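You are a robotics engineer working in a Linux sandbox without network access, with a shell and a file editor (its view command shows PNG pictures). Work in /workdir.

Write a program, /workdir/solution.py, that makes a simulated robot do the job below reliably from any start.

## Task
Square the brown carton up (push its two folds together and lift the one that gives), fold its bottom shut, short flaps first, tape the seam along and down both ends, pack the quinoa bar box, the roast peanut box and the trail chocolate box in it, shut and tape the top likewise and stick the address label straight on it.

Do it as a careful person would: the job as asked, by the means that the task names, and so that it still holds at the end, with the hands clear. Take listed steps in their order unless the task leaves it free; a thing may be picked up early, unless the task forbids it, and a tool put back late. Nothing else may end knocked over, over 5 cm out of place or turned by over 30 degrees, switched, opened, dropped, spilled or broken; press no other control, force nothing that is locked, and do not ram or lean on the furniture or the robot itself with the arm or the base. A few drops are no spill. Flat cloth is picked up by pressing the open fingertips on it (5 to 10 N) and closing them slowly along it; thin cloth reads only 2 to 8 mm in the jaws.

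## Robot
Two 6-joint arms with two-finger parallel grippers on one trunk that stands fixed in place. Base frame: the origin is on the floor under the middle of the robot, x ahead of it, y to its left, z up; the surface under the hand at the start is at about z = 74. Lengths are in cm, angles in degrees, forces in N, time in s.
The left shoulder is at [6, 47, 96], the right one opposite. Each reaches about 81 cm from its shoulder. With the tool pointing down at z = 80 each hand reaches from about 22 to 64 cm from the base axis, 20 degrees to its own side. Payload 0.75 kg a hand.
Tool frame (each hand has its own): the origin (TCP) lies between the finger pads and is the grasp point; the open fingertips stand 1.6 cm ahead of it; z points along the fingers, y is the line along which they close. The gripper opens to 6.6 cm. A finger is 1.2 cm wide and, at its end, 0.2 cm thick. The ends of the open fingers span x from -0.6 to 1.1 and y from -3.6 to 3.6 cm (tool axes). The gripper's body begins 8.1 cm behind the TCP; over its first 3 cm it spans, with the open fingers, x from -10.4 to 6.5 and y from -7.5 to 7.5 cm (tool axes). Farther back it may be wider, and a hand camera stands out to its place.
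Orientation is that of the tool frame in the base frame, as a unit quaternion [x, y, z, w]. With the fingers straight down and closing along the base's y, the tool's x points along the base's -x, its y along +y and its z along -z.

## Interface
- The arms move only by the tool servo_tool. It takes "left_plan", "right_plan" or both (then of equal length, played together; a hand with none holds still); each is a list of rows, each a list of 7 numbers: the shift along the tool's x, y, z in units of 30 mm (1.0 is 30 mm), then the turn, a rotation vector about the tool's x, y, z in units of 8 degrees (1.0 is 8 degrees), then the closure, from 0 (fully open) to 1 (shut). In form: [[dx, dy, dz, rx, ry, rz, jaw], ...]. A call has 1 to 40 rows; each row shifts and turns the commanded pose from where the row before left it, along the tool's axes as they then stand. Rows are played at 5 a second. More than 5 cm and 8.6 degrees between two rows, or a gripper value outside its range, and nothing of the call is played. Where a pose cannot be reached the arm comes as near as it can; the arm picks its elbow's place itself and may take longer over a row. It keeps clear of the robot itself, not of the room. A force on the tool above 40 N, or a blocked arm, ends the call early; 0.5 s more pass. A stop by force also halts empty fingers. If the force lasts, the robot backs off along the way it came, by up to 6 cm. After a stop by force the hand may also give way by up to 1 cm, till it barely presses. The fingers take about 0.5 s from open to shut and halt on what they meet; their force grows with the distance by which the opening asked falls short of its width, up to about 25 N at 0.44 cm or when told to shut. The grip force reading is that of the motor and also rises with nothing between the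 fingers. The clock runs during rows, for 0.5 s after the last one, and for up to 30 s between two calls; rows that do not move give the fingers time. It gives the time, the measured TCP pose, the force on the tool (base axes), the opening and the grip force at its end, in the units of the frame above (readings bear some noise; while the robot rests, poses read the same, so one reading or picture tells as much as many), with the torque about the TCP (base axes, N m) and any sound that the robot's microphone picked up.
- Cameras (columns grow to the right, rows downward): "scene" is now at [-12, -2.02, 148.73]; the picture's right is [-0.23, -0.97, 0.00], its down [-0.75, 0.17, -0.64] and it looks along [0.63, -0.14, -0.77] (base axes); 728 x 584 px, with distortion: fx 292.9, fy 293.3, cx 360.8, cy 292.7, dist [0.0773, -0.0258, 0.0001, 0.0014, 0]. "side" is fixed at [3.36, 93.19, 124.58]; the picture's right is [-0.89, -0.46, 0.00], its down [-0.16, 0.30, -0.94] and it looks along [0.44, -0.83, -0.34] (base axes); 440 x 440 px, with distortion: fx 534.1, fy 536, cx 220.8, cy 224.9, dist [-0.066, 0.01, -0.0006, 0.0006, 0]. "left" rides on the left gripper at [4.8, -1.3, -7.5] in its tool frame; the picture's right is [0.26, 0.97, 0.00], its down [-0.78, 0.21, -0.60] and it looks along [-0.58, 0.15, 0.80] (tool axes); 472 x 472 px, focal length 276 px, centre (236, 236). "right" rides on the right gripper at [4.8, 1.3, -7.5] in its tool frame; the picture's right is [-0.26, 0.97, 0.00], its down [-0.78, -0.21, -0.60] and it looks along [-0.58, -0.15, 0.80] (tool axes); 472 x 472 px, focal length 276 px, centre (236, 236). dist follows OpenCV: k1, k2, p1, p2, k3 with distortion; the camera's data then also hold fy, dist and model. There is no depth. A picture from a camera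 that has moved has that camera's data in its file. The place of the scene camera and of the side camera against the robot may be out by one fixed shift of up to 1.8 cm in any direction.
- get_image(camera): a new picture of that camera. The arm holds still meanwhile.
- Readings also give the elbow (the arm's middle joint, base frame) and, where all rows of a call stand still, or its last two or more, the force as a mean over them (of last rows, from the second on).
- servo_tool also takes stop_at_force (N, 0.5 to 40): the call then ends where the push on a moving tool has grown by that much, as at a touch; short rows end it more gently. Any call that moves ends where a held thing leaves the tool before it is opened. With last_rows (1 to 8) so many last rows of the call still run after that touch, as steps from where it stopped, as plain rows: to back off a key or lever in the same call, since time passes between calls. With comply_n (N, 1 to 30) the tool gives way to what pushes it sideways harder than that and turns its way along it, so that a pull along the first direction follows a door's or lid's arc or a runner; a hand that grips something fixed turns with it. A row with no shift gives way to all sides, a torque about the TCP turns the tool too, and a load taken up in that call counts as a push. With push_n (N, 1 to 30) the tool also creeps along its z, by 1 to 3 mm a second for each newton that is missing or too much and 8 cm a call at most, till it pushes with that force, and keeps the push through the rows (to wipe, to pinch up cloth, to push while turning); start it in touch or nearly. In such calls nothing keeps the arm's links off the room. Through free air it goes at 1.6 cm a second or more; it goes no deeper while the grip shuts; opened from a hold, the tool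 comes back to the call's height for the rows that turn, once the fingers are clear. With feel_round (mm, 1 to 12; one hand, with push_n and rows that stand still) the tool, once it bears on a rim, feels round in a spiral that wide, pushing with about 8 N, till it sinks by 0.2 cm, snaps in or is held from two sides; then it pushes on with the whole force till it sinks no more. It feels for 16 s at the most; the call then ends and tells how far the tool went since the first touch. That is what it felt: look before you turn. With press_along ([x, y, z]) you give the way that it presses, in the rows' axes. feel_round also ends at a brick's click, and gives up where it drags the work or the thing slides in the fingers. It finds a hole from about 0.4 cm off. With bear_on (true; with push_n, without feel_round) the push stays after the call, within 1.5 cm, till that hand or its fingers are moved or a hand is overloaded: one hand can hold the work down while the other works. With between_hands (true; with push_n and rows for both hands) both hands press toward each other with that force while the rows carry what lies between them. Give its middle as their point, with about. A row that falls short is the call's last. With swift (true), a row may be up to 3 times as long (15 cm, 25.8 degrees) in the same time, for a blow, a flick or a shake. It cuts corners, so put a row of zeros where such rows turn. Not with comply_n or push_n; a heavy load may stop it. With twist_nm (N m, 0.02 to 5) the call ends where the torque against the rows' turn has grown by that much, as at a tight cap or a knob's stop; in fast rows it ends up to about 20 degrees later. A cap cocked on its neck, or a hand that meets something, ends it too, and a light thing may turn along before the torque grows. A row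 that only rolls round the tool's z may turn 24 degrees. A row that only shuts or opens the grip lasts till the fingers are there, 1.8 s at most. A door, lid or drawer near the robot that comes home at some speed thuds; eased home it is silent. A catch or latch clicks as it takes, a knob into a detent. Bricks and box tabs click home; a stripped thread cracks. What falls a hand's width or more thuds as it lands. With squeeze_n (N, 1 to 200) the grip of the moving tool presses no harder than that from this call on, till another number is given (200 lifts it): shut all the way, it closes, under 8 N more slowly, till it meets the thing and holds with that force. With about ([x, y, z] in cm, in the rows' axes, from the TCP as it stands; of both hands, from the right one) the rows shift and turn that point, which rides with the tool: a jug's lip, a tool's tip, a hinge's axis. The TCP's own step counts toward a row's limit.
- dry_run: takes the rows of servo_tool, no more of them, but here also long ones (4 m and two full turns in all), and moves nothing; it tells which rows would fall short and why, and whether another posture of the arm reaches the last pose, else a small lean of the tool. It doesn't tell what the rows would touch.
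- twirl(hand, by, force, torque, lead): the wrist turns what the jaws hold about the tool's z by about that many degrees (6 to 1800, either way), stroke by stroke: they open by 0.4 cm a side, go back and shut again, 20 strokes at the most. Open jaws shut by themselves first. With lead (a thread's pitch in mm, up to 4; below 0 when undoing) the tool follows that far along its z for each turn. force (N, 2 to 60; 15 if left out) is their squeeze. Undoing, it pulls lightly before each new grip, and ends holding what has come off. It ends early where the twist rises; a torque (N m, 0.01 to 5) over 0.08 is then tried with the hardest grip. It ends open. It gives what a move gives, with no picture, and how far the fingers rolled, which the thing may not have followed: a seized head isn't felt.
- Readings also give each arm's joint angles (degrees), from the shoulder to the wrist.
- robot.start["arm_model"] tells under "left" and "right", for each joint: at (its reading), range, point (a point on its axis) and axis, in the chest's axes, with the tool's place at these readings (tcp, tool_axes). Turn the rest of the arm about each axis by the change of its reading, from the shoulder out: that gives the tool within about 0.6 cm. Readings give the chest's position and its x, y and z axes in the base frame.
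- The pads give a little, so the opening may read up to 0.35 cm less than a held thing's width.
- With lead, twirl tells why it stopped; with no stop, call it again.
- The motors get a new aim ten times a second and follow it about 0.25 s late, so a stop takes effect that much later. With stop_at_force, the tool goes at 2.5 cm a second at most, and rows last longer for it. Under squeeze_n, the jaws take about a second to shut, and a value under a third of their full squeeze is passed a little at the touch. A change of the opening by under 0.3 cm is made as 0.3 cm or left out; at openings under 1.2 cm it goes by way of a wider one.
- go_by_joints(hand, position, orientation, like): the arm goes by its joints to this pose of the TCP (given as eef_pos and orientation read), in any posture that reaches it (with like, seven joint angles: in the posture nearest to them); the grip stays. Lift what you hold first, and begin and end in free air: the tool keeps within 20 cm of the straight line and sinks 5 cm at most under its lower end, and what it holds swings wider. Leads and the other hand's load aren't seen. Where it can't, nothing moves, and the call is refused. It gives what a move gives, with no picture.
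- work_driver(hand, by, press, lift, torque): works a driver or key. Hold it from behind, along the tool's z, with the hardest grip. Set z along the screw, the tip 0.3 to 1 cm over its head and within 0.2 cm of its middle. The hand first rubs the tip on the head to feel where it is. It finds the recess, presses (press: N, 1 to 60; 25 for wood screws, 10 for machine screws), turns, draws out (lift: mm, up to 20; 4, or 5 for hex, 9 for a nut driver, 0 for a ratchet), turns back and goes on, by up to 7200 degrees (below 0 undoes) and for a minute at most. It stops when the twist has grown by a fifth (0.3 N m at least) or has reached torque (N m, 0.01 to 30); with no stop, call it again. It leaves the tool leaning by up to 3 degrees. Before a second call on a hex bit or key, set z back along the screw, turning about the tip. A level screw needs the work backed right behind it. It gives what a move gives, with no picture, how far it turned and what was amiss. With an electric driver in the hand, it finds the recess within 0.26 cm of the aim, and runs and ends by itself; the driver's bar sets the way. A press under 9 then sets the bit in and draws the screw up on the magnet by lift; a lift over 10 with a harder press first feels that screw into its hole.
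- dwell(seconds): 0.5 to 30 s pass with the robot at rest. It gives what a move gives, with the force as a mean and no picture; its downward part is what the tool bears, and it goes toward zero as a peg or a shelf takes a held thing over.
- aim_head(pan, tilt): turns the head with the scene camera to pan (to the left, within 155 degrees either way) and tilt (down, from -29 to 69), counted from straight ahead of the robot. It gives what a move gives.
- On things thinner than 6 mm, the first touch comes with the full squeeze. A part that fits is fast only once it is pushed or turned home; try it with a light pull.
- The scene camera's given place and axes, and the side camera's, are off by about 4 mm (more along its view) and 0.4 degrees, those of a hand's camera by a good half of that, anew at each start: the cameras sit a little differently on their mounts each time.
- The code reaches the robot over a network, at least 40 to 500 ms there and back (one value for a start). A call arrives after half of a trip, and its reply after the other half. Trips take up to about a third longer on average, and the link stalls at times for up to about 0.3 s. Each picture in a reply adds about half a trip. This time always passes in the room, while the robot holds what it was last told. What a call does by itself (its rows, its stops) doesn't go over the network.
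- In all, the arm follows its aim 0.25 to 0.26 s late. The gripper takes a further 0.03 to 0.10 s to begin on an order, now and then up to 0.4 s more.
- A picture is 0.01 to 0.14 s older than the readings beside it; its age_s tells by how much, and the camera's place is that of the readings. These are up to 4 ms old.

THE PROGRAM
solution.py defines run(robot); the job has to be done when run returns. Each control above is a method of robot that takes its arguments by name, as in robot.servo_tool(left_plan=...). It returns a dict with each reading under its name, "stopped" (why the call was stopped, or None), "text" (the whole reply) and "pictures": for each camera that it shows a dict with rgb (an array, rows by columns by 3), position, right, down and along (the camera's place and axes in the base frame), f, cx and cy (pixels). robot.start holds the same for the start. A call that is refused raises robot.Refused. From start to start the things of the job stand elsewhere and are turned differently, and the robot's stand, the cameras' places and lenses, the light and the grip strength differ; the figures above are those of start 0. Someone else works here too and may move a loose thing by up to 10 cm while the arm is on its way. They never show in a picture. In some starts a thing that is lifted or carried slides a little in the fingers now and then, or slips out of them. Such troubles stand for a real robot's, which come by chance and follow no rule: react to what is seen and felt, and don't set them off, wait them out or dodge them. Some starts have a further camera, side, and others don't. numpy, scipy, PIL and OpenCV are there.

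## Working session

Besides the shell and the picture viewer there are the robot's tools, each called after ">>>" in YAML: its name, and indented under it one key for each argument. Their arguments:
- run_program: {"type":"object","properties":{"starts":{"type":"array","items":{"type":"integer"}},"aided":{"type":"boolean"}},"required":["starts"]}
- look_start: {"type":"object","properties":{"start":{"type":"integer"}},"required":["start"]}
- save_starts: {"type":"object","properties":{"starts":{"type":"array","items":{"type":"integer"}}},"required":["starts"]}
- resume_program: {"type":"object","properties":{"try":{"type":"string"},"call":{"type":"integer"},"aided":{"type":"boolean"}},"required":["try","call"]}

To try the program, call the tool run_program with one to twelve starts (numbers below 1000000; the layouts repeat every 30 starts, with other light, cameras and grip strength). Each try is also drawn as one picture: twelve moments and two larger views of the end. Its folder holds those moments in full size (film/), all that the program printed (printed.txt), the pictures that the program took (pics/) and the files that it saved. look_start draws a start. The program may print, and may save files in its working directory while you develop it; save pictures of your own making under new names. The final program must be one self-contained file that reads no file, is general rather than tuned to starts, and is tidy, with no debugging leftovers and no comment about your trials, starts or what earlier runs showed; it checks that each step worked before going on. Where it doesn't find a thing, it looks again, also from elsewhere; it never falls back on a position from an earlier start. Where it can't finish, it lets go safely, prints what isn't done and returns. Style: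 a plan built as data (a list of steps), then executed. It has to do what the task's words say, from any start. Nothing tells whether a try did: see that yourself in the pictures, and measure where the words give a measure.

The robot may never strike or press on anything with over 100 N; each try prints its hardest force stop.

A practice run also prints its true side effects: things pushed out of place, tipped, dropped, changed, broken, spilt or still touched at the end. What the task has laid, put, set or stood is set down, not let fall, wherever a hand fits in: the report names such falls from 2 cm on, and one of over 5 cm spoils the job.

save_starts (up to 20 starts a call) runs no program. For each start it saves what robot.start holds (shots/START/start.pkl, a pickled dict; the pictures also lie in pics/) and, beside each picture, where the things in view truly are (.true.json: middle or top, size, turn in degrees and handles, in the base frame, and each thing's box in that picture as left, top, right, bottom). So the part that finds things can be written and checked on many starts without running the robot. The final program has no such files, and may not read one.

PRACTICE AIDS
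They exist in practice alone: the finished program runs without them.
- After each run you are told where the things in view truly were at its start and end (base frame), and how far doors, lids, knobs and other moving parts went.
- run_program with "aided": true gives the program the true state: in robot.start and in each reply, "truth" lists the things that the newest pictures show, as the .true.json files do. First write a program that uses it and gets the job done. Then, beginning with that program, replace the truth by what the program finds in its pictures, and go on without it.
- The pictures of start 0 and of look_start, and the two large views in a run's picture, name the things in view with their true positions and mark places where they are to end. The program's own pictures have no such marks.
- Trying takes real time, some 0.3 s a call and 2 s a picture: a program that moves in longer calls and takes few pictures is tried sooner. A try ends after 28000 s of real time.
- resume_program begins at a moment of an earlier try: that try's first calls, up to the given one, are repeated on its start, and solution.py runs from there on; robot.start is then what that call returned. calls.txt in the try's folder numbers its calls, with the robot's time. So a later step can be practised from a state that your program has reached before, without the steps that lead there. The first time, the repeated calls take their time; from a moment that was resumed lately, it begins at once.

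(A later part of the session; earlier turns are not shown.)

```bash
cd /workdir && cat src/37_poses.py src/80_plan.py
```

```text
# ---------------------------------------------------------------- hand poses

def flap_press(side, rim, yaw, short, astride=False):
    """How a hand folds the flap on its side: gives its pose as a function of the flap's angle.

    Astride, the upper fingertip folds, and the lower one ends on the wall, where it can brace the carton.
    """
    out = heading(yaw if short else yaw - 90) * (1 if side == "left" else -1)
    half, moment, levers = (LONG / 2, 22, [6, 4.2, 3.6]) if short else (WIDE / 2, 30, [6, 4.6, 4.6])
    pitches = [15, 32, 45, 68] if short else [22, 53, 51, 51] if astride else [22, 31, 38, 38]

    def press(skew, flip, angle, share=1.0, off=0.0, radius=None, brace=0.0):
        up, normal = Z * cos(angle) - out * sin(angle), out * cos(angle) + Z * sin(angle)
        pitch, lever = np.interp(angle, [0, 50, 90, 145], pitches), np.interp(angle, [30, 100, 135], levers)
        axes, lower = frame(heading(yaw_of(-out) + skew, pitch), x=-Z), heading(yaw_of(-out), pitch + 90)
        if astride:
            axes = turn(lower, -skew) @ frame(heading(yaw_of(-out), pitch), y=flip * lower)
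        tip = rim + out * half + up * (radius or lever) + normal * (CARD + off + 0.6 * abs(axes[:, 0] @ normal))
        push = (normal + Z * (0 if radius else 0.3 * max(cos(angle), 0))) * share * moment / lever + out * brace * moment / levers[0]
        return tip_pose(tip + astride * lower * OPEN / 2, axes, OPEN if short or astride else 0.0, -push)

    def room(style):
        stages = [(0, 0, 3), (0, 0, 0, 3), (25,), (50, 0, 2.5), (50,), (90,)] + [(145,)] * short
        return min(reach(side, [press(*style, *stage) for stage in stages]), 7) - abs(style[0]) / 15

    return partial(press, *max(product((0,) if short else range(0, 50, 5), (1, -1)), key=room))


def flap_pinch(side, rim, yaw, angle, flip, along=0.0, skew=0.0):
    """A hand pinching the edge of the long flap on one side."""
    out = heading(yaw - 90 if side == "left" else yaw + 90)
    up = Z * cos(angle) - out * sin(angle)
    return Pose(rim + out * (WIDE + CARD) / 2 + heading(yaw) * along + up * (FLAP - 2.2),
                frame(-up, x=flip * heading(yaw)) @ turn(Y, skew), 0.0)


def straddle(rim, yaw, up=0.0, force=0.0):
    """The left hand with a fingertip on each long flap."""
    return tip_pose(rim + heading(yaw) * 4 + Z * (0.75 + up), frame(heading(yaw + 180, 55), x=-Z), OPEN, -Z * force)


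def steady(rim, yaw, up=0.0, force=0.0):
    """The left hand on the left flap, out of the tape gun's way."""
    poses = [tip_pose(rim + heading(yaw - 90) * 5.8 + heading(yaw) + Z * (0.8 + up), frame(heading(yaw + 90 + skew, 45), x=-Z), 0.0, -Z * force)
             for skew in (45, 35, 25, 15, 0)]
    return poses[max([0] + [k for k, pose in enumerate(poses) if reach("left", [shifted(pose, Z * (4 - up))]) > 6])]


def handle_grip(spot, yaw, pitch, flip=1):
    """A hand that holds the tape gun's handle from above."""
    return Pose(spot, frame(heading(yaw, pitch), y=flip * heading(yaw + 90)), 0.0)


def label_grip(label, skew, up=0.0, gap=0.0):
    """The left hand pinching a label's near edge, lifted along the arc of peeling."""
    tip = label.middle + label.axes @ vec(1.2 - LABEL[0] / 2 + min(up, 6.5) ** 2 / 21, 1.5 * sin(skew), 0.3 + up)
    return tip_pose(tip, label.axes @ turn(Y, 17 + min(up, 4) * 2.5) @ frame(heading(-skew), y=-Z), gap)


# ---------------------------------------------------------------- the plan

def closing(end):
    """The steps that shut and tape the carton's upper end."""
    to_fold, to_tape = (Job.swing, "folding", 91, 2.5), (Job.swing, "taping", 138)
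    return [
        (f"fold the {end}'s right short flap", [(Job.splay, 2), to_fold, (Job.fold_short, "right", 3.0)]),
        (f"fold the {end}'s left short flap", [(Job.splay, 2), to_fold, (Job.fold_short, "left", -0.8)]),
        (f"press the {end}'s short flaps down", [to_fold, (Job.set_short,)]),
        (f"turn the carton for taping the {end}", [(*to_tape, 2.0)]),
        (f"fold the {end}'s long flaps", [(Job.fold_long,)]),
        (f"tape the {end}", [(*to_tape, 2.8), (Job.lay_gun_ready,), (Job.tape,), (Job.check_tape,)]),
    ]


def plan():
    """The steps: what each achieves, and its actions.  An action checks its result, and a step that fails is begun again."""
    quinoa, peanut, chocolate = "quinoa bar box", "roast peanut box", "trail chocolate box"
    to_pack = (Job.swing, "packing", 174, 2.5)
    return [
        ("line up the cameras with the arms", [(Job.calibrate,)]),
        ("find the things", [(Job.take_stock,)]),
        *[(f"move the {name} out of the way", [(Job.set_aside, name, ahead, inset)])
          for name, ahead, inset in ((peanut, 5, 4.3), (quinoa, 14.5, 5), (chocolate, 24, 6))],
        ("square the carton up", [(Job.draw_flat,), (Job.open_flat,), (Job.square_up,)]),
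        ("stand it bottom up", [(Job.stand_up,)]),
        ("splay the bottom's long flaps", [(Job.splay,)]),
        *closing("bottom"),
        ("turn the carton over", [(Job.turn_over,)]),
        ("spread the top flaps", [to_pack, (Job.bend, (-58, -33), (-72, -41))]),
        *[(f"pack the {name}", [to_pack, (Job.pack, name, *place)])
          for name, *place in ((quinoa, 4.0, 0.7, 180, 13), (peanut, -2.4, 0.7, 180, -9), (chocolate, 1.4, 4.6, 90, 0))],
        ("raise the top flaps", [to_pack, (Job.bend, (6, -10), (10, -10))]),
        *closing("top"),
        ("stick the address label on", [(Job.stick_label,)]),
    ]


def carry_out(job, actions):
    """Try a step up to four times; gives None once it has worked, else the last trouble."""
    troubles, last = (Trouble, job.robot.Refused), None
    for job.attempt in range(4):
        try:
            for action, *arguments in actions:
                action(job, *arguments)
            return None
        except troubles as trouble:
            last = trouble
        for _ in range(3):
            with suppress(*troubles):
                job.retreat()
                break
    return last


def run(robot):
    job, steps = Job(robot), plan()
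    for number, (_, actions) in enumerate(steps):
        trouble = carry_out(job, actions)
        if trouble is not None:
            print(f"Stopped because {trouble}.  Not done: {'; '.join(what for what, _ in steps[number:])}.")
            return
    print("The carton is packed, taped and labelled.")
```

```bash
cd /workdir && cat src/10_geo.py src/20_arm.py
```

```text
"""Make up, pack, tape and label a carton with two arms.

Lengths are in cm and angles in degrees, in the base frame.  The job is the list of steps in plan().
"""
import re
from collections import namedtuple
from contextlib import suppress
from functools import partial
from itertools import product

import cv2
import numpy as np
from scipy.optimize import least_squares, minimize
from scipy.spatial.transform import Rotation

X, Y, Z = np.eye(3)
TABLE = 74.0


class Trouble(Exception):
    """A step did not work."""


# ---------------------------------------------------------------- geometry

def vec(*values):
    return np.array(values, float)


def unit(v):
    return v / np.linalg.norm(v, axis=-1, keepdims=True)


def sin(angle):
    return np.sin(np.radians(angle))


def cos(angle):
    return np.cos(np.radians(angle))


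def wrap(angle, period=360):
    return (angle + period / 2) % period - period / 2


def turn(axis, angle=1.0):
    """Rotation about a unit axis by an angle, or by a rotation vector."""
    return cv2.Rodrigues(np.radians(np.asarray(axis, float) * angle))[0]


def turn_of(matrix):
    return np.degrees(Rotation.from_matrix(matrix).as_rotvec())


def heading(yaw, down=0.0):
    return vec(cos(yaw) * cos(down), sin(yaw) * cos(down), -sin(down))


def yaw_of(v):
    return float(np.degrees(np.arctan2(v[1], v[0])))


def frame(z, x=None, y=None):
    """Tool axes from the direction of the fingers and a hint for one other axis."""
    z = unit(z)
    y = unit(np.cross(z, x) if y is None else y - z * (y @ z))
    return np.column_stack([np.cross(y, z), y, z])


def at_height(p, z):
    return vec(p[0], p[1], z)


# ---------------------------------------------------------------- arm model

SHOULDER = vec(6, -47, 96)
UPPER, UPPER_BEND, FORE, HAND = np.hypot(5.955, 30), np.degrees(np.arctan2(5.955, 30)), 30.0, 19.97
LOWEST, HIGHEST = vec(-170, -100, 24, -165, 8, -168), vec(170, 67, 172, 165, 121, 168)
FLANGE = np.array([[0, 0, 1.0], [0, 1, 0], [-1, 0, 0]])
MIRROR = {"left": np.diag([1.0, -1, 1]), "right": np.eye(3)}
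FRICTION = vec(0.09, 0.73, 0.49, 0.22, 0.23, 0.2)      # degrees by which each joint trails its aim
SAG = vec(0, 0.023, 0.0143, 0.059, 0.03, 0)            # degrees per cm of the hand's lever
GIVE = vec(7.2, 2.2, 2.6, 5, 2, 30) / 1000             # degrees per N cm
STRAIN = vec(3, 1.5, 1.5, 0, 0, 0)                     # most degrees of wind-up against a lag
STRAIGHT = 48                                          # elbow angle below which friction reads as a large force
OPEN = 6.6
TIP = 1.6                                              # fingertips ahead of the tool centre


def linkage(q):
    """Tool pose, joint axes and joint places of the right arm."""
    waist = turn(Z, q[0])
    elbow = SHOULDER + waist @ turn(Y, q[1] + UPPER_BEND) @ Z * UPPER
    fore = waist @ turn(Y, q[1] + q[2] - 90)
    wrist = elbow + fore @ X * FORE
    rolled = fore @ turn(X, q[3])
    bent = rolled @ turn(Y, q[4])
    axes = bent @ turn(X, q[5]) @ FLANGE
    return (wrist + axes[:, 2] * HAND, axes, np.array([Z, waist @ Y, waist @ Y, fore @ X, rolled @ Y, bent @ X]),
            np.array([SHOULDER, SHOULDER, elbow, wrist, wrist, wrist]))


def forward(side, q):
    p, axes = linkage(q)[:2]
    return MIRROR[side] @ p, MIRROR[side] @ axes @ MIRROR[side]


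def inverse(side, p, axes):
    """Joint angles for a tool pose, with the elbow up and the wrist bent down."""
    p, axes = MIRROR[side] @ p, MIRROR[side] @ axes @ MIRROR[side]
    wrist = p - axes[:, 2] * HAND - SHOULDER
    span = min(np.linalg.norm(wrist), UPPER + FORE - 1e-6)
    lean = np.arctan2(np.hypot(wrist[0], wrist[1]), wrist[2])
    lean -= np.arccos((UPPER ** 2 + span ** 2 - FORE ** 2) / (2 * UPPER * span))
    bend = np.pi - np.arccos((UPPER ** 2 + FORE ** 2 - span ** 2) / (2 * UPPER * FORE))
    q = vec(yaw_of(wrist), np.degrees(lean) - UPPER_BEND, np.degrees(bend) + UPPER_BEND)
    w = (turn(Z, q[0]) @ turn(Y, q[1] + q[2] - 90)).T @ axes @ FLANGE.T
    return np.r_[q, np.degrees([np.arctan2(w[1, 0], -w[2, 0]), np.arccos(np.clip(w[0, 0], -1, 1)),
                                np.arctan2(w[0, 1], w[0, 2])])]


def margin(side, p, axes):
    """Degrees left to the nearest joint limit; negative where the pose is out of reach."""
    q = inverse(side, p, axes)
    return float(min((q - LOWEST).min(), (HIGHEST - q).min()))


def sag(q):
    """How far the joints yield to the weight of the hand."""
    p, axes, spindles, places = linkage(q)
    return SAG * (np.cross(p - 12 * axes[:, 2] - places, -Z) * spindles).sum(1)


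# A waypoint: tool centre, tool axes, opening (None keeps each as it is) and the force to bear with.
Pose = namedtuple("Pose", "p axes gap push", defaults=(None, None, None, np.zeros(3)))


def tip_pose(tip, axes, gap=None, push=np.zeros(3)):
    return Pose(tip - axes[:, 2] * TIP, axes, gap, push)


class Arm:
    """One arm in true coordinates; zero errors, friction and sag are allowed for in what it is told."""

    def __init__(self, side, reading):
        self.side = side
        self.zero = np.zeros(6)         # true minus read joint angles
        self.mount = np.zeros(6)        # shift and turn of the hand camera on its mount
        self.drift = np.zeros(6)        # direction in which each joint last moved
        self.lever = Z * TIP            # where a push acts, in the tool's axes
        self.read(reading)
        self.gap = OPEN if self.opening > OPEN - 0.4 else 0.0
        self.settle()

    def read(self, reading):
        self.q = np.delete(reading[self.side + "_joint angles"], 2)
        self.opening = reading[self.side + "_opening"]
        self.force = np.array(reading[self.side + "_force"])

    @property
    def pose(self):
        return Pose(*forward(self.side, self.q + self.zero), self.gap)

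    @property
    def tip(self):
        return self.pose.p + self.pose.axes[:, 2] * TIP

    @property
    def lag(self):
        """How far the point where the tool bears is held back from its goal."""
        return self.goal.p - self.pose.p + (self.goal.axes - self.pose.axes) @ self.lever

    def aim_for(self, q):
        return forward(self.side, q + FRICTION * self.drift - sag(q))

    def settle(self):
        """Take the present pose as the goal; true while nothing but a carried load acts on the tool."""
        self.goal, self.aim, self.strain = self.pose, self.aim_for(self.q), np.zeros(6)

    def joints_for(self, pose):
        """Joint angles of a pose, wound up so far that the soft joints bear its push."""
        q = inverse(self.side, pose.p, pose.axes)
        spindles, places = linkage(q)[2:]
        point, push = MIRROR[self.side] @ (pose.p + pose.axes @ self.lever), MIRROR[self.side] @ pose.push
        return q + self.strain + GIVE * (np.cross(point - places, push) * spindles).sum(1)

    def stiffen(self, normal=None):
        """Wind the joints up by what they lag, against a force that was not foreseen; not along a given normal."""
        q = inverse(self.side, *self.goal[:2])
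        if normal is None:
            self.strain = np.clip(self.strain + 0.8 * (q - self.q - self.zero) * (STRAIN > 0), -STRAIN, STRAIN)
        else:
            short = inverse(self.side, self.goal.p + self.lag - normal * (self.lag @ normal), self.goal.axes) - q
            self.strain = np.clip(self.strain + 0.7 * short, -STRAIN[0], STRAIN[0])

    def row(self, pose):
        q = self.joints_for(pose)
        self.drift = np.clip(self.drift + (q - self.joints_for(self.goal)) / 0.15, -1, 1)
        (p0, axes0), (p1, axes1) = self.aim, self.aim_for(q - self.zero)
        self.goal, self.aim, self.gap = pose, (p1, axes1), pose.gap
        return [*map(float, axes0.T @ (p1 - p0) / 3), *map(float, turn_of(axes0.T @ axes1) / 8), 1 - pose.gap / OPEN]

    def through(self, *stops):
        """Waypoints that take the joints evenly from one set of angles to the next."""
        stops = [inverse(self.side, *self.pose[:2]), *stops]
        return [Pose(*forward(self.side, q)) for a, b in zip(stops, stops[1:])
                for q in np.linspace(a, b, int(abs(b - a).max() / 6) + 2)[1:]]

    def leg(self, start, end):
        """Waypoints between two poses: on a straight line if the joints can follow it, else joint by joint."""
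        q0, q1 = inverse(self.side, *start[:2]), inverse(self.side, *end[:2])
        count = int(max(abs(q1 - q0).max() / 12, np.linalg.norm(end.p - start.p) / 6)) + 2
        shares, spin = np.linspace(0, 1, count + 1), turn_of(start.axes.T @ end.axes)
        curved = [Pose(*forward(self.side, q0 + (q1 - q0) * t), end.gap) for t in shares]
        straight = [Pose(start.p + (end.p - start.p) * t, start.axes @ turn(spin, t) if np.linalg.norm(spin) < 20 else pose.axes, end.gap)
                    for t, pose in zip(shares, curved)]
        joints = np.array([inverse(self.side, *pose[:2]) for pose in straight])
        fits = reach(self.side, straight) > min(reach(self.side, [start, end]) - 1, 0) and abs(np.diff(joints, axis=0)).max() < 30
        return (straight if fits else curved)[1:-1] + [end]


class Body:
    """Moves one or both arms through waypoints."""

    def __init__(self, robot):
        self.robot, self.sounds, self.stirred = robot, "", True
        self.left, self.right = self.arms = Arm("left", robot.start), Arm("right", robot.start)

    def move(self, paths, step=3.0, swing=6.0, free=True, alarms=2, **options):
        """Play {arm: waypoints} in step with each other.  Give free=False for a move that begins in contact.

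        The move goes on after so many false alarms of force from a nearly straight arm.
        """
        for arm in paths:
            if free:
                arm.settle()
        tracks = {arm: [arm.goal] for arm in paths}
        for k in range(max(map(len, paths.values()))):
            legs = {}
            for arm, path in paths.items():
                a, b = tracks[arm][-1], path[min(k, len(path) - 1)]
                b = Pose(*(old if new is None else new for old, new in zip(a, b)))
                legs[arm] = a, b, turn_of(a.axes.T @ b.axes)
            count = int(max(max(np.linalg.norm(b.p - a.p) / step, np.linalg.norm(w) / swing,
                                np.linalg.norm(b.push - a.push) / 3) for a, b, w in legs.values()) + 0.95) or 1
            for arm, (a, b, w) in legs.items():
                tracks[arm] += [Pose(a.p + (b.p - a.p) * t, a.axes @ turn(w, t), b.gap, a.push + (b.push - a.push) * t)
                                for t in np.arange(1, count + 1) / count]
        for arm, track in tracks.items():
            if reach(arm.side, track) < min(reach(arm.side, [arm.pose, arm.goal]) - 1, -2.5):
                raise Trouble(f"the {arm.side} arm cannot reach that far")
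        for k in range(1, len(next(iter(tracks.values()))), 40):
            plans = {arm.side + "_plan": [arm.row(pose) for pose in track[k:k + 40]] for arm, track in tracks.items()}
            elbows = {arm: arm.q[2] for arm in paths}
            stopped = self.note(self.robot.servo_tool(**plans, **options))["stopped"]
            if stopped:
                rest = {arm: [arm.goal] for arm in self.arms}
                for arm in self.arms:
                    arm.settle()
                alarm = re.search(r"row (\d+) \((\w+) hand\): the force", stopped)
                if not (alarm and alarms and any(arm.side == alarm[2] and min(elbows[arm], arm.q[2]) < STRAIGHT for arm in paths)):
                    raise Trouble("the move was stopped: " + stopped)
                rest.update({arm: track[k + int(alarm[1]) - 1:] or track[-1:] for arm, track in tracks.items()})
                return self.move(rest, min(step, 1.0), swing, alarms=alarms - 1, **options)

    def insist(self, paths, normal=None, **options):
        """Play waypoints one by one, each time making up for the lag so far."""
        for stage in zip(*paths.values()):
            self.move({arm: [pose] for arm, pose in zip(paths, stage)}, free=False, **options)
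            for arm in paths:
                arm.stiffen(normal)

    def relax(self):
        for arm in self.arms:
            arm.strain = np.zeros(6)

    def go(self, arm, *path, **options):
        self.move({arm: path}, **options)

    def fly(self, goals):
        """Take {arm: pose} through free air."""
        self.move({arm: arm.leg(arm.pose, pose) for arm, pose in goals.items()})

    def wait(self, seconds):
        self.note(self.robot.dwell(seconds=seconds))

    def note(self, reply):
        for arm in self.arms:
            arm.read(reply)
        self.sounds, self.stirred = self.sounds + str(reply.get("heard") or ""), True
        return reply
```

```bash
cd /workdir && sed -n 1,470p src/50_job.py
```

```text
# ---------------------------------------------------------------- the job

SURVEY = np.array([[0, -20, 152, 80, 38, -42], [18, -42, 152, -4, 26, 60], [58, -36, 162, -90, 30, 38],
                   [78, -4, 134, -62, 64, 96], [64, 0, 98, -20, 72, 70], [54, -16, 104, 4, 60, 72],
                   [50, -2, 106, 12, 56, 34], [50, 22, 60, -40, 74, -18]], float)
DOWN = frame(-Z, y=Y)
LYING = np.column_stack([-Y, Z, -X])
AJAR = 12       # least angle of the carton's walls at which a fingertip gets under the fold
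SQUARED = 72    # least angle of its walls once it has been squared up
PITCH = 21      # by how much the hand leans back as it packs
LEEWAY = 2.0    # how far beside the lying carton the fingertips come down
END = LONG / 2 + CARD
TAPE_SPOTS = np.array([(-END, -2.8), (-END, -1), *[(along, 0.4) for along in range(-10, 11, 2)], (END, -1), (END, -2.8)])

# Where the carton stands for each kind of work: how far in from the table's edge, and its y, for a near and for a far table.
SPOTS = {"folding": ((12, 12), (-13, -8.5)), "taping": ((9.5, 9.5), (-14.5, -12)),
         "rolling": ((11, 11), (-9, -8)), "packing": ((7.5, 6.5), (-1.5, 2.5))}

# A way to bear on the carton: its merit, the pose in the carton's axes and how far the fingers point down at each station.
Bearing = namedtuple("Bearing", "merit grip dips")


class Job:
    def __init__(self, robot):
        self.robot, self.body = robot, Body(robot)
        self.left, self.right = self.body.arms
        self.head = np.zeros(6)     # error of the scene camera
        self.corner = None          # near left corner of the table
        self.things = {}            # Blocks of what stands on the table, by name
        self.carton = None          # the carton as last seen
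        self.hoped = []             # where it may have been taken since
        self.flaps = np.zeros(8)    # the angles at which its flaps should rest
        self.home = None            # where the tape gun belongs
        self.gun_hold = None        # the gun's axes in the hand
        self.fresh_tape = False     # whether tape has been laid and not yet checked
        self.put_back = {}          # for each hand that carries something, how to set it down again
        self.attempt = 0

    # ------------------------------------------------------------ looking

    def look(self, arm=None):
        name = "scene" if arm is None else arm.side
        view = View(self.robot.get_image(camera=name)["pictures"][name], arm)
        return view.correct(self.head) if arm is None else view.correct(arm.mount, arm.zero)

    def seek(self, name, fit):
        """Find a thing with the scene camera; failing that, look again, and then from above with each hand."""
        for arm in (None, None, *self.body.arms):
            if arm is not None:
                self.body.go(arm, *self.route(arm, Pose(MIRROR[arm.side] @ vec(30, -26, 110), DOWN, OPEN)))
            found = fit(self.look(arm))
            if arm is not None:
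                self.withdraw(arm)
            if found is not None:
                return found
        raise Trouble(f"the {name} was not found")

    def on_table(self, view):
        return within(view, Block(self.corner + vec(21, -55, 2), 0, vec(42, 110, 4)))

    def find_box(self, name):
        """Look for one box; the others are noted where they show."""
        def fit(view):
            region = self.on_table(view) & ~within(view, self.things["gun"])
            boxes = {other: fit_box(view, other, region) for other in BOXES if other == name or other in self.things}
            self.things.update({other: box for other, box in boxes.items() if box is not None})
            return boxes[name]

        return self.seek(name, fit)

    def find_gun(self):
        """Find the tape gun; also tells which side it has up."""
        def fit(view):
            fits = ((fit_gun(view, self.on_table(view), side), side) for side in (1, -1))
            return next((found for found in fits if found[0]), None)

        self.things["gun"], side = self.seek("tape gun", fit)
        return self.things["gun"], side

    def label_in(self, view):
        return fit_label(view, within(view, Block(self.corner + vec(26, -30, FEEDER[2]), 0, vec(30, 36, 0))))

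    def find_label(self):
        label = self.seek("address label", self.label_in)
        self.things["label"], self.things["feeder"] = label, feeder_of(label)
        return label

    def find_carton(self):
        guesses = [guess._replace(wall=wall, flaps=self.flaps) for guess in [self.carton] + self.hoped
                   for wall in ((2, 14, 24, 40, 60, 78, 90) if guess.lying and guess.wall < SQUARED else (guess.wall,))]

        def fit(view):
            fits = []
            for radius, spin, enough in ((12, 24, 0.42), (24, 72, 0.34)):
                fits.append(fit_carton(view, guesses, radius, range(-spin, spin + 1, 4), self.corner[0]))
                found, seen = max(fits, key=lambda fit: fit[1])
                if seen > (enough if view.arm is None else 0.48):
                    return found
            return None

        self.carton, self.hoped, self.body.stirred = self.seek("carton", fit), [], False
        self.things["carton"] = self.carton._replace(flaps=self.flaps).block()
        return self.carton

    def find_flat(self, beyond=0.0):
        """Find the lying carton; gives a spot at or beyond its left fold, the direction to the other fold and the angle of its walls."""
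        carton = self.find_carton()
        along, half = carton.axes[:, 0], (LONG + WIDE * cos(carton.wall)) / 2
        return at_height(carton.middle - along * (half + beyond), TABLE), yaw_of(along), carton.wall

    def find_seam(self):
        """Find the upright carton, unless it has just been seen."""
        if not (self.find_carton() if self.body.stirred else self.carton).upper.any():
            raise Trouble("the carton is not upright")
        return self.carton.seam

    def glance(self, view, radius=2):
        """Follow a slight shift of the shut carton while the hands are over it; tells whether it is still there."""
        shut = self.carton._replace(flaps=np.where(self.carton.upper, 90, self.flaps))
        found, seen = fit_carton(view, [shut], radius, range(-2 * radius, 2 * radius + 1, 4), self.corner[0])
        if seen > 0.3:
            self.carton = found
        return seen > 0.3

    def take_stock(self):
        self.corner = find_corner(self.look())
        gun, _ = self.find_gun()
        self.home = gun._replace(yaw=gun.yaw + np.clip(16 - self.gun_skew(gun), 0, 23))
        self.carton = Carton(self.corner + vec(17, -62, 0), LYING, 2)
        self.find_carton()
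        self.find_label()
        for name in BOXES:
            self.find_box(name)

    # ------------------------------------------------------------ moving about

    def retreat(self):
        """After a trouble: ease off, come clear, set down what is still held and withdraw."""
        body = self.body
        body.relax()
        body.move({arm: [arm.pose] for arm in body.arms}, free=False)
        self.put_back = {arm: chore for arm, chore in self.put_back.items() if arm.opening > 1}
        for arm in body.arms:
            if arm not in self.put_back:
                arm.lever, gap = Z * TIP, max(arm.gap, 2.0)
                clear = [shifted(backed(arm.pose, back), Z * back / 6, gap) for back in (3, 6)]
                body.go(arm, Pose(gap=gap), Pose(), *[pose for pose in clear if reach(arm.side, [pose]) > 0], free=False)
                self.withdraw(arm)
        for chore in list(self.put_back.values()):
            chore()

    def withdraw(self, *arms):
        """Lift the hands and take them out of the scene camera's way."""
        arms = arms or self.body.arms
        rests = {arm: Pose(MIRROR[arm.side] @ vec(30, -44 if arm is self.left else -62, 104), DOWN, OPEN) for arm in arms}
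        arms = [arm for arm in arms if np.linalg.norm(arm.pose.p - rests[arm].p) > 3]
        if arms:
            self.body.move({arm: self.route(arm, rests[arm]) for arm in arms})

    def route(self, arm, pose, over=None):
        """Waypoints to a pose by way of a safe height."""
        over = self.ceiling() if over is None else over
        stops = [arm.pose, self.raised(arm, arm.pose, over), self.raised(arm, pose, over), pose]
        return [point for a, b in zip(stops, stops[1:]) for point in arm.leg(a, b)]

    def ceiling(self):
        return max([TABLE + 8] + [block.corners()[:, 2].max() for block in self.things.values()]) + 3

    @staticmethod
    def raised(arm, pose, over):
        """The pose lifted till the hand is above a height; drawn in or tipped down if that is out of reach."""
        inward = unit(at_height(MIRROR[arm.side] @ SHOULDER - pose.p, 0))
        pivot = unit(np.cross(Z, pose.axes[:, 2]) + 1e-6)
        for tilt, pull in sorted(np.ndindex(5, 13), key=lambda change: 4 * change[0] + change[1]):
            high = Pose(pose.p + inward * pull, turn(pivot, 10 * tilt) @ pose.axes, pose.gap)
            high = shifted(high, Z * max(0.0, over - hand_points(high)[:, 2].min()))
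            if reach(arm.side, [high]) > min(reach(arm.side, [pose]) - 1, 0):
                return high
        return pose

    def others(self, *names):
        return [block for name, block in self.things.items() if name not in names]

    def calibrate(self):
        self.robot.aim_head(pan=-12, tilt=47)
        self.withdraw()
        views = [self.look()]
        for k in range(len(SURVEY)):
            self.body.fly({arm: Pose(*forward(arm.side, SURVEY[(k + lead) % len(SURVEY)]), OPEN)
                           for arm, lead in ((self.left, 4), (self.right, 0))})
            views += [self.look(arm) for arm in self.body.arms]
        errors, agreeing, _ = solve_errors(views)
        if agreeing < 300:
            raise Trouble("the cameras do not agree")
        for arm, row in zip(self.body.arms, errors):
            arm.mount, arm.zero = row[:6], row[6:]
        self.head = errors[2, :6]
        self.withdraw()

    # ------------------------------------------------------------ the small boxes

    def grip_for(self, name, pitches=(0, 12, -12, 24, -24)):
        """The most upright pose in which the left hand can take a box across its width, or None."""
        box = self.things[name]
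        for pitch in pitches:
            for yaw in (wrap(box.yaw + 45, 180) - 45, wrap(box.yaw + 45, 180) + 135):
                grip = Pose(at_height(box.middle, box.middle[2] + box.size[2] / 2),
                            frame(heading(yaw, 90 - pitch), y=heading(yaw + 90)), OPEN)
                poses = [grip, backed(grip, 3), backed(grip, 6)]
                if reach("left", poses) > 3 and clearance(poses, self.others(name)) > 0.7:
                    return grip
        return None

    def slide_box(self, name, goal):
        """Draw a box over the table with two fingertips on its top."""
        box, options = self.things[name], []
        whole = at_height(goal - box.middle, 0)
        top = at_height(box.middle, TABLE + box.size[2]) - unit(whole) * 0.5
        ways, leans = np.outer((1, 0.6, 0.3), whole), (0, 15, -15, 30, -30, 42, -42)
        for arm, way, yaw, lean in product(self.body.arms, ways, (box.yaw + 90, box.yaw - 90), leans):
            pose = tip_pose(top, frame(heading(yaw, 90 - lean), y=heading(yaw + 90)), 4.0)
            poses = [pose, backed(pose, 4), backed(pose, 8), shifted(pose, way), shifted(pose, way + 4 * Z)]
            room = min(clearance(poses, self.others(name) + [TABLETOP]), 2) * 8 + min(reach(arm.side, poses) - 3, 0) * 20
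            options.append((room - abs(lean) / 10 - 2 * np.linalg.norm(whole - way), arm, way, pose))
        _, arm, way, pose = max(options, key=lambda option: option[0])
        self.body.go(arm, *self.route(arm, backed(pose, 8)), backed(pose, 2))
        self.body.go(arm, shifted(pose, -0.45 * Z), step=0.6)
        self.body.go(arm, shifted(pose, way * (1 + 0.6 / np.linalg.norm(way)) - 0.45 * Z), step=1.0, free=False)
        self.body.go(arm, shifted(arm.pose, Z), backed(arm.pose, 5), step=1.5, free=False)
        self.withdraw(arm)

    def take_box(self, name, *pitches):
        """Grip a box with the left hand and lift it a little."""
        arm = self.left
        for _ in range(6):
            self.find_box(name)
            grip = self.grip_for(name, *pitches)
            if grip is None:
                self.slide_box(name, self.open_spot(name, *pitches))
                continue
            self.body.go(arm, *self.route(arm, backed(grip, 6)))
            view, box = self.look(arm), self.things[name]
            self.things[name] = box = fit_box(view, name, within(view, box._replace(size=box.size + vec(4, 4, 0)))) or box
            grip = self.grip_for(name, *pitches) or grip
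            if np.linalg.norm((grip.p - box.middle)[:2]) < 1.5:
                self.body.go(arm, backed(grip, 6), backed(grip, 3.5), grip, step=1.0)
                self.body.go(arm, Pose(gap=0.0), squeeze_n=12)
                if abs(arm.opening - box.size[1]) < 0.6:
                    self.put_back[arm] = partial(self.set_down, grip)
                    self.body.go(arm, backed(grip, 4, 0.0), step=1.2, free=False)
                    return grip
                self.body.go(arm, Pose(gap=OPEN), Pose(), backed(grip, 6), free=False)
            self.withdraw(arm)
        raise Trouble(f"the {name} could not be picked up")

    def set_down(self, pose):
        """Stand the box in the left hand on the table."""
        arm = self.left
        self.body.go(arm, *self.route(arm, shifted(pose, 2 * Z, 0.0), self.ceiling() + 2))
        self.body.go(arm, pose._replace(gap=0.0), step=0.6)
        self.put_back.pop(arm, None)
        self.body.go(arm, Pose(gap=OPEN), free=False)
        self.body.go(arm, backed(pose, 5, OPEN))
        self.withdraw(arm)

    def open_spot(self, name, *pitches):
        """The nearest free place to which a box can be slid so that the left hand can take it."""
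        box = self.things[name]
        ways = [far * heading(yaw) for far in (4, 6, 8, 11, 14, 18) for yaw in (135, 160, 110, 180, 90, 60, 0, -135)]

        def handy(spot):
            self.things[name] = box._replace(middle=spot)
            grip, self.things[name] = self.grip_for(name, *pitches), box
            return grip is not None

        for shortfalls, way in product(((0, 1.5), (0.7,)), ways):
            spot, swept = box.middle + way, np.linspace(box.corners(), box.corners() + way, 6)[1:].reshape(-1, 3)
            safe = spot[0] > self.corner[0] + 4 and spot[1] < self.corner[1] - 3.5 and min(b.distance(swept).min() for b in self.others(name)) > 0.3
            if safe and all(handy(spot - short * unit(way)) for short in shortfalls):
                return spot
        raise Trouble(f"the {name} is out of reach")

    def set_aside(self, name, ahead, inset):
        """Clear the work area: put a box by the table's left edge."""
        grip, arm, box = self.take_box(name), self.left, self.things[name]
        spin = turn(Z, wrap(-90 - yaw_of(np.cross(grip.axes[:, 1], Z))))
        middle = at_height(self.corner + vec(ahead, -inset, 0), box.middle[2])
        self.set_down(Pose(middle + spin @ (grip.p - box.middle), spin @ grip.axes))
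        if np.linalg.norm(self.find_box(name).middle - middle) > 5:
            raise Trouble(f"the {name} is still in the way")

    def pack(self, name, across, floor, facing, lean):
        """Set a box down in the carton, so far right of the seam and above the table.  The hand leans so that its body fits in."""
        body, arm = self.body, self.left
        rim, yaw = self.find_seam()
        if self.attempt and self.is_packed(name):
            return
        place, tilt = at_height(rim + heading(yaw + 90) * across, TABLE + floor), turn(heading(yaw), lean)
        over = Pose(rim + heading(yaw + 90) + 4 * Z, frame(heading(yaw + facing, 90 - PITCH), y=heading(yaw + facing + 90)), 0.0)
        if reach("left", [over, Pose(place + 10 * Z, tilt @ over.axes)]) < 2:
            raise Trouble("the carton stands too far from the left hand")
        self.take_box(name, (PITCH,))
        _, width, height = self.things[name].size
        down = Pose(place + tilt @ Z * height + Z * abs(sin(lean)) * width / 2, tilt @ over.axes, 0.0)
        body.go(arm, *self.route(arm, over, self.ceiling() + 1))
        body.go(arm, shifted(down, 5 * Z), step=1.2)
        body.go(arm, shifted(down, 0.2 * Z), step=0.6, free=False)
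        del self.things[name], self.put_back[arm]
        body.go(arm, Pose(gap=width + 0.6), Pose(), free=False)
        body.go(arm, backed(down, 1.5, arm.gap), shifted(down, 5 * Z, arm.gap), over._replace(gap=arm.gap), step=1.2, free=False)
        if not self.is_packed(name):
            raise Trouble(f"the {name} is not in the carton")

    def is_packed(self, name):
        """Look into the carton from above with the left hand."""
        arm, (rim, yaw) = self.left, self.carton.seam
        over = Pose(rim + 5 * Z + 1.3 * heading(yaw + 90), frame(heading(yaw + 90, 78), y=heading(yaw + 180)), arm.gap)
        if np.linalg.norm(arm.pose.p - over.p) > 5:
            self.body.go(arm, *self.route(arm, over))
        view = self.look(arm)
        self.withdraw(arm)
        contents = Block(at_height(rim, TABLE + 4), yaw, vec(LONG, WIDE, 8))
        packed = cover(view, np.cumsum(tinted(view.rgb, BOXES[name][1]), 1), contents.corners()) > 8
        if packed:
            self.things.pop(name, None)
        return packed

    # ------------------------------------------------------------ squaring the carton

    def flat_spot(self):
        return vec(self.corner[0] + 8, min(self.corner[1] - 32, -2), TABLE)

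    def draw_flat(self):
        """Slide the flat carton to where both hands reach its folds."""
        body, goal = self.body, self.flat_spot()

        def press(arm, fold, yaw, up=0.0, push=np.zeros(3)):
            axes, gap = (frame(heading(-82, 45), x=-Z), 0.0) if arm is self.left else (frame(-Z, y=-heading(yaw)), OPEN)
            return tip_pose(fold + heading(yaw) * spots[arm] + Z * (1.2 + up), axes, gap, push)

        for _ in range(5):
            fold, yaw, angle = self.find_flat()
            if angle > AJAR or np.linalg.norm(fold - goal) < 2.5 and abs(yaw + 90) < 6:
                return
            spots = {self.left: 2, self.right: 29}
            if reach("left", [press(self.left, fold, yaw, up) for up in (0, 5)]) < 2 or clearance([press(self.left, fold, yaw)], self.others("carton")) < 1:
                spots = {self.right: 19}
            beside = min(fold[1] + max((DEEP / 2 + FLAP) * cos(yaw), -3) - 0.5, goal[1])       # so that the far corner passes the label feeder
            stages = [(fold + (vec(goal[0], beside, TABLE) - fold) * t, yaw - (yaw + 90) * t) for t in (0.3, 0.7, 1)] + [(goal, -90)] * 2
            self.hoped = [Carton(goal - Y * (LONG + WIDE) / 2, LYING, 2)]
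            body.move({arm: self.route(arm, press(arm, fold, yaw, 2)) for arm in spots})
            body.move({arm: [press(arm, fold, yaw), press(arm, fold, yaw, 0, -6 * Z)] for arm in spots}, step=0.6)
            body.insist({arm: [press(arm, *stage, 0, -6 * Z) for stage in stages] for arm in spots}, normal=Z, step=1.5, swing=3)
            body.relax()
            body.move({arm: [press(arm, goal, -90), press(arm, goal, -90, 5)] for arm in spots}, step=1.5, free=False)
            self.withdraw()
        raise Trouble("the flat carton could not be moved into place")

    def meet_folds(self, stop, lift, along):
        """Bring the hands down beside the two folds; the right one slides the carton up to the left one."""
        beside = {self.left: shifted(stop, -0.1 * along), self.right: shifted(lift, 2 * LEEWAY * along)}
        self.body.move({arm: self.route(arm, shifted(pose, 2 * Z)) for arm, pose in beside.items()})
        self.body.move({arm: [beside[arm], beside[arm]._replace(push=pose.push * Z), pose._replace(push=pose.push * Z), pose]
                        for arm, pose in zip(beside, (stop, lift))}, step=0.55)

    def open_flat(self):
        """Push the folds together and lift the right one.  Sliding on the table sets each fingertip's edge on its crease."""
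        body, left, right = self.body, self.left, self.right
        fold, yaw, angle = self.find_flat(LEEWAY)
        along = heading(yaw)
        if angle > AJAR:
            return

        def stop(force):
            return tip_pose(fold - 0.1 * along + 0.2 * Z, frame(heading(yaw, 45), y=-Z), 0.0, force * along - 4 * Z)

        def lift(angle, force, down=0.0):
            return tip_pose(fold + along * (LONG + 0.3 + WIDE * cos(angle)) + Z * WIDE * sin(angle),
                            frame(heading(yaw + 180, 45), x=-Z), OPEN, -along * force - Z * down)

        def play(*stages):
            body.move({left: [stop(force) for _, force in stages], right: [lift(*stage) for stage in stages]}, step=0.7, free=False)

        self.meet_folds(stop(8), lift(max(angle, 2), 9, 3), along)
        play((10, 9), (16, 16), (24, 20))
        play((32, 12), (40, 8), (58, 6))
        body.wait(6)
        play((45, 4), (30, 0))
        body.move({left: [shifted(stop(0), Z - 3 * along)], right: [shifted(lift(25, 0), 3 * along)]}, step=1.0, free=False)
        self.withdraw()

    def square_up(self):
        """Raise the right fold well past square and hold it there, so that the tube stays square."""
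        body, left, right = self.body, self.left, self.right
        fold, yaw, start = self.find_flat(LEEWAY)
        along = heading(yaw)
        if start < AJAR:
            raise Trouble("the carton has not opened")

        def stop(force):
            return tip_pose(fold - 0.3 * along + 0.55 * Z, frame(heading(yaw, 45), x=-Z), OPEN, force * (along - 0.6 * Z))

        def lift(angle, force=0.0, down=0.0):
            """One finger's pad bears on the fold and the other fingertip on the upper wall."""
            axes, slope = frame(heading(yaw + 180, 74), y=-along), max(angle, 74)
            corner = fold + along * (LONG + CARD * sin(angle) + WIDE * cos(angle)) + Z * (2 * CARD + WIDE * sin(angle))
            pad = corner - OPEN * cos(74) * (Z + along * cos(slope) / sin(slope))
            return tip_pose(pad + axes[:, 1] * OPEN / 2, axes, OPEN, -along * force - Z * down)

        self.meet_folds(stop(4), shifted(lift(start), 0.3 * Z), along)
        rise = [(angle, 5, max(angle - 55, 0) / 4) for angle in range(int(start) + 8, 81, 8)] + [(86, 3, 16)]
        body.move({left: [stop(4)], right: [lift(*stage) for stage in rise]}, step=1.0, free=False)
        body.wait(4)
        body.go(left, shifted(stop(0), Z - 5 * along), shifted(stop(0), 12 * Z - 16 * along), free=False)
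        body.go(right, *[lift(*stage) for stage in ((95, 3, 16), (105, 2, 12), (115, 1, 9), (125, 0, 7), (135, 0, 6))], step=1.0, free=False)
        body.wait(10)
        body.go(right, *[lift(angle, 0, max(angle - 100, 0) / 6) for angle in range(125, 84, -10)], backed(lift(85), 4), step=1.0, free=False)
        self.things["carton"] = Block(fold + along * 11 + Z * 7.7, yaw, vec(22.7, 25, 15.4))
        self.withdraw()
        if self.find_carton().wall < SQUARED:
            raise Trouble("the carton does not stay square")

    # ------------------------------------------------------------ carrying the carton

    def bearings(self, arm, stations, face, spot):
        """The ways in which a hand can bear on a wall at every station."""
        blocks, options = self.others("carton") + [TABLETOP, TRUNK], []
        for phase, tilt, flip in product(range(0, 360, 15), (12, 18, 24, 36), (1, -1)):
            across = turn(face, phase) @ Z
            axes = frame(across * sin(tilt) - face * cos(tilt), x=flip * across)
            grip = tip_pose(spot + face * (WIDE / 2 + CARD + 0.6 * sin(tilt)), axes, 0.0)
            held = [place.holds(grip) for place in stations]
            poses = [backed(held[0], 3), *held, backed(held[-1], 3)]
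            joints = np.array([inverse(arm.side, *pose[:2]) for pose in poses])
            room, travel = min((joints - LOWEST).min(), (HIGHEST - joints).min(), 12), abs(np.diff(joints, axis=0)).max()
            if room > 0 and travel < 45:
                merit = room + np.interp(clearance(poses, blocks), [-3, 1.5, 2.5], [-60, 9, 15]) - travel / 4 - tilt / 6
                options.append(Bearing(merit, grip, [-pose.axes[2, 2] for pose in held]))
        if not options:
            raise Trouble(f"the {arm.side} hand cannot follow the carton")
        return options

    def carry(self, stations, spot):
        """Hold the carton between the hands by its long walls and take it through stations."""
        side, squeeze = Y * np.sign(stations[0].axes[1, 1]), 9
        faces = {self.left: side, self.right: -side}

        def merit(pair):
            """Fingers that point down slide up the wall, so those of one hand must always be about level."""
            dip = np.min([bearing.dips for bearing in pair], 0).max()
            return sum(bearing.merit for bearing in pair) - np.interp(dip, [0.1, 0.21, 0.5], [0, 1, 40])

        pair = max(product(*(self.bearings(arm, stations, face, spot) for arm, face in faces.items())), key=merit)

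        def at(place, force=0.0, off=0.0):
            return {arm: place.holds(shifted(bearing.grip, face * off)._replace(push=-face * force))
                    for (arm, face), bearing in zip(faces.items(), pair)}

        def play(*stages, **options):
            self.body.move({arm: [stage[arm] for stage in stages] for arm in faces}, **options)

        self.hoped = stations[-1:]
        self.body.move({arm: self.route(arm, pose) for arm, pose in at(stations[0], off=3).items()})
        play(at(stations[0]), at(stations[0], squeeze), step=0.7)
        for k in range(1, len(stations), 2):
            play(*[at(place, squeeze) for place in stations[k:k + 2]], step=1.2, swing=4, free=False)
            if np.linalg.norm(self.left.tip - self.right.tip) < WIDE - 0.3:
                raise Trouble("the carton has slipped from the hands")
        play(at(stations[-1]), at(stations[-1], off=3), step=0.8, free=False)
```

```bash
cd /workdir && cat src/dev_pre.py src/dev_post.py tmp/mk.py tmp/sf.py tmp/brief.sh; ls exp runs | tail -80
```

```text
# ---------------------------------------------------------------- DEV
import sys, pickle, base64, traceback, zlib
np.set_printoptions(precision=1, suppress=True, linewidth=170)
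class Proxy:
    def __init__(s, r, n=0):
        s.r, s.n, s.start, s.Refused, s.T, s.log, s.views, s.snaps, s.fresh, s.step = r, n, r.start, r.Refused, {}, [], [], {}, {}, ''
        s.note(r.start)
    def note(s, r):
        s.fresh = {t['name'].replace('brown carton ', ''): t for t in r.get('truth', [])}; s.T.update(s.fresh)
    def __getattr__(s, k):
        def f(**kw):
            s.n += 1; r = getattr(s.r, k)(**kw); s.note(r)
            if k != 'get_image':
                s.log.append(dict(n=s.n, k=k, aim={a.side: a.aim for a in s.arms}, goal={a.side: tuple(a.goal) for a in s.arms}, r={a: b for a, b in r.items() if a not in ('pictures', 'truth')}))
                x = [l for l in r.get('text', '').split('\n') if l and not l.startswith(('left', 'right', 'chest', 'head', 'time', 'stop', 'truth'))]
                x = [l for l in x if not l.startswith('heard')]
                if x: print('   #%d' % s.n, ' '.join(x)[:200])
            return r
        return f
    def save(s): pickle.dump(dict(log=s.log, views=s.views, snaps=s.snaps), open('log.pkl', 'wb'))

_look = Job.look
def look(s, arm=None, tag=''):
    v = _look(s, arm); r = s.robot; name = '%03d%s%s.png' % (r.n, 's' if arm is None else arm.side[0], tag)
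    cv2.imwrite(name, v.rgb[:, :, ::-1])
    r.views.append(dict(name=name, step=r.step, origin=v.origin, axes=v.axes, matrix=v.matrix, dist=v.dist, truth=r.fresh, side=arm and arm.side, lever=s.right.lever,
                        q={a.side: a.q + a.zero for a in s.body.arms}, gap={a.side: a.opening for a in s.body.arms}, world=plain(s.__dict__)))
    return v
Job.look = look
def plain(d):
    f = lambda v: (type(v).__name__, *map(f, v)) if hasattr(v, '_fields') else {k: f(x) for k, x in v.items()} if isinstance(v, dict) else [f(x) for x in v] if isinstance(v, list) else v.copy() if isinstance(v, np.ndarray) else v
    return {k: f(v) for k, v in d.items() if k not in ('robot', 'body', 'left', 'right', 'put_back')}
def unplain(d):
    f = lambda v: globals()[v[0]](*map(f, v[1:])) if isinstance(v, tuple) and v and isinstance(v[0], str) and v[0][0].isupper() else {k: f(x) for k, x in v.items()} if isinstance(v, dict) else [f(x) for x in v] if isinstance(v, list) else v
    return {k: f(v) for k, v in d.items()}
def snap(s, name):
    r = s.robot; r.snaps[name] = dict(n=r.n, job=plain(s.__dict__), arms=[plain(a.__dict__) for a in s.body.arms], T=dict(r.T), reading=r.log[-1]['r'] if r.log else SNAP and SNAP['reading'])
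NOTES = open('notes.txt', 'w')
def say(*a): print('#%d' % JOB.robot.n, *a, file=NOTES, flush=True)
def arms(s): return ' '.join('%s lag%s F%s' % (a.side[0].upper(), a.lag, a.force.round()) for a in s.body.arms)
def truth(s):
    F = s.robot.fresh; c = F.get('brown carton')
    return '' if not c else ' '.join(map(str, ['T', c['centre'], c['yaw'], c['tilt'], *['%s%s=%.0f' % (k[0], k.split()[1][0], v['now']) for k, v in F.items() if 'now' in v and abs(v['now']) > 2.5 and k != 'back wall']]))
def hook(cls, name, after=None, before=None):
    old = globals()[name] if cls is None else getattr(cls, name)
    def new(*a, **k):
        if before: before(*a, **k)
        r = old(*a, **k)
        if after: after(r, *a)
        return r
    new.__name__ = name
    globals().__setitem__(name, new) if cls is None else setattr(cls, name, new)
def roller(job):
    rim, yaw = job.carton.seam; a = job.right; P = a.pose; o = 'roller %s' % ((P.p + P.axes @ a.lever - rim - Z * CARD) @ turn(Z, yaw)); g = job.robot.fresh.get('red tape gun')
    if g:
        m = vec(*g['centre']); d = m - g['handles'][0]; w = unit(np.cross(d, -P.axes[:, 1])); u = turn(w, -10.55) @ unit(d)
        o += ' true %s' % ((m + 14.15 * u - 5.05 * np.cross(w, u) - rim - Z * CARD) @ turn(Z, yaw))
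    return o
HEARD = [0]
def rolled(_, run, *spots):
    if PICS > 1: JOB.look(None, 'roll')
    S = [e['r'].get('heard') for e in JOB.robot.log]; say('  ', tuple(round(float(x), 1) for x in spots[-1]), run.trim or '', roller(JOB), run.arm.force.round(), run.arm.opening, ' '.join(x for x in S[HEARD[0]:] if x)); HEARD[0] = len(S)
PICS = 0
hook(None, 'fit_carton', lambda r, *a: say('carton', r[0].middle, 'yaw %.0f wall %.0f q %.2f' % (r[0].block().yaw, r[0].wall, r[1]), r[0].flaps[r[0].upper].round(), truth(JOB)))
hook(None, 'fit_held_gun', lambda r, v, m, A: say('   gauge', (r[0] + r[1] @ ROLLER - m - A @ ROLLER) @ A, 'q %.0f' % r[2]))
hook(None, 'taped', lambda r, *a: say('taped', r.astype(int)))
hook(None, 'solve_errors', lambda r, *a: say('cal', r[1:]))
hook(TapeRun, 'go', rolled); hook(TapeRun, 'steer', rolled)
hook(Body, 'wait', None, lambda *a: (PICS and JOB.look(None, 'hold'), say('  hold', arms(JOB), truth(JOB))))
_init = Trouble.__init__
def tinit(s, m): _init(s, m); say('TROUBLE', m, [(f.name, f.line[:60]) for f in traceback.extract_stack()[-5:-2]], arms(JOB)); print('#%d' % JOB.robot.n, JOB.robot.step, 'TROUBLE', m[:150]); 'FAKE' in globals() or JOB.look(None, 'trouble')
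Trouble.__init__ = tinit
def steps(job, first=0, last=99):
    for k, (what, actions) in list(enumerate(plan()))[first:last + 1]:
        snap(job, str(k)); job.robot.step = '%d %s' % (k, actions[-1][0].__name__); say('--', k, what)
        t = carry_out(job, actions)
        if t is not None: print('GAVE UP', what, t); return False
    return True
def run(robot):
    global JOB
    if SNAP: robot.start = {**SNAP['reading'], **robot.start}
    r = Proxy(robot, SNAP['n'] if SNAP else 0); JOB = job = Job(r); r.arms = job.body.arms
    if SNAP:
        job.__dict__.update(unplain(SNAP['job'])); r.T = {**SNAP['T'], **r.T}
        for a, d in zip(job.body.arms, SNAP['arms']): a.__dict__.update(unplain(d))
    try:
        dev(job)
    except Exception:
        tb = traceback.extract_tb(sys.exc_info()[2]); print('>> #%d' % r.n, repr(sys.exc_info()[1]), [(f.name, f.lineno) for f in tb[3:]], tb[-1].line[:150])
    snap(job, 'end'); r.save(); print('end at call', r.n, r.step)
# mk.py exp [run snapshot]: development build -> solution.py, then the kinematic check
import sys,pickle,glob,base64,zlib,subprocess
src=''.join(open(f).read() for f in sorted(glob.glob('src/[0-8]*.py')))+open('src/dev_pre.py').read()
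if len(sys.argv)>3:
    S=pickle.load(open(f'runs/{sys.argv[2]}/log.pkl','rb'))['snaps'][sys.argv[3]]; print('resume',sys.argv[2],'call',S['n'])
    src+=f'SNAP=pickle.loads(zlib.decompress(base64.b64decode({base64.b64encode(zlib.compress(pickle.dumps(S)))!r})))\n'
    src+=f'FROM={sys.argv[-1]!r}\n'
else: src+='SNAP=None\n'
open('solution.py','w').write(src+open('src/dev_post.py').read()+open(f'exp/{sys.argv[1]}.py').read())
exec(open('/workdir/tmp/lib.py').read())
for run in sorted(os.listdir('/workdir/runs')):
    if run<'058': continue
    try: L=load(run); V=L['views']
    except Exception: continue
    o=[]
    for v in V:
        if v.get('step','x')[:1].isdigit() and any(s in v.get('step','') for s in ('set_short','swing','fold_long')):
            t={k[0]+k.split()[1][0]:round(x['now']) for k,x in v['truth'].items() if 'now' in x and 'flap' in k and k[0] in 'lr' and ('top' in k)==(int(v['step'].split()[0])>14)}
            if t: o.append('%s %s %s'%(v['step'].split()[0],v['name'][:-4],t))
    if o: print(run,' | '.join(o)[:400].replace("'",""))
# brief.sh RUN: notes without repeated carton sightings
awk '{k=$2=="carton"?"c":"o"; if (k=="c" && p=="c" && substr($1,2)-n<2) {n=substr($1,2); next} if ($2!="--") {p=k; n=substr($1,2)} print}' runs/$1/notes.txt | grep -v "carton.*90. 90. 90. 90" | sed -e 's/  */ /g' | cut -c1-${2:-150}
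023_start3
024_start3
025_start3
026_start3
027_start3
028_start3
029_start3
030_start3
031_start3
032_start3
033_start3
034_start3
035_start3
036_start3
037_start3
038_start3
039_start3
040_start3
041_start3
042_start3
043_start3
044_start3
045_start3
046_start3
047_start3
048_start3
049_start3
050_start3
051_start3
052_start3
053_start3
054_start3
055_start3
056_start3
057_start3
058_start0
058_start1
058_start7
059_start0
060_start0
061_start0
062_start0
063_start0
064_start0
065_start0
066_start0
067_start0
069_start0
070_start0
071_start0
072_start0
073_start3
074_start3
075_start3
076_start1
077_start1
078_start1
079_start5
080_start6
081_start6
082_start12
083_start13
084_start13
085_start13
086_start13
087_start13
088_start14
088_start15
089_start16
089_start17
089_start18
089_start19
089_start20
089_start21
090_start18
091_start18
092_start18
093_start18
094_start18
095_start18
```

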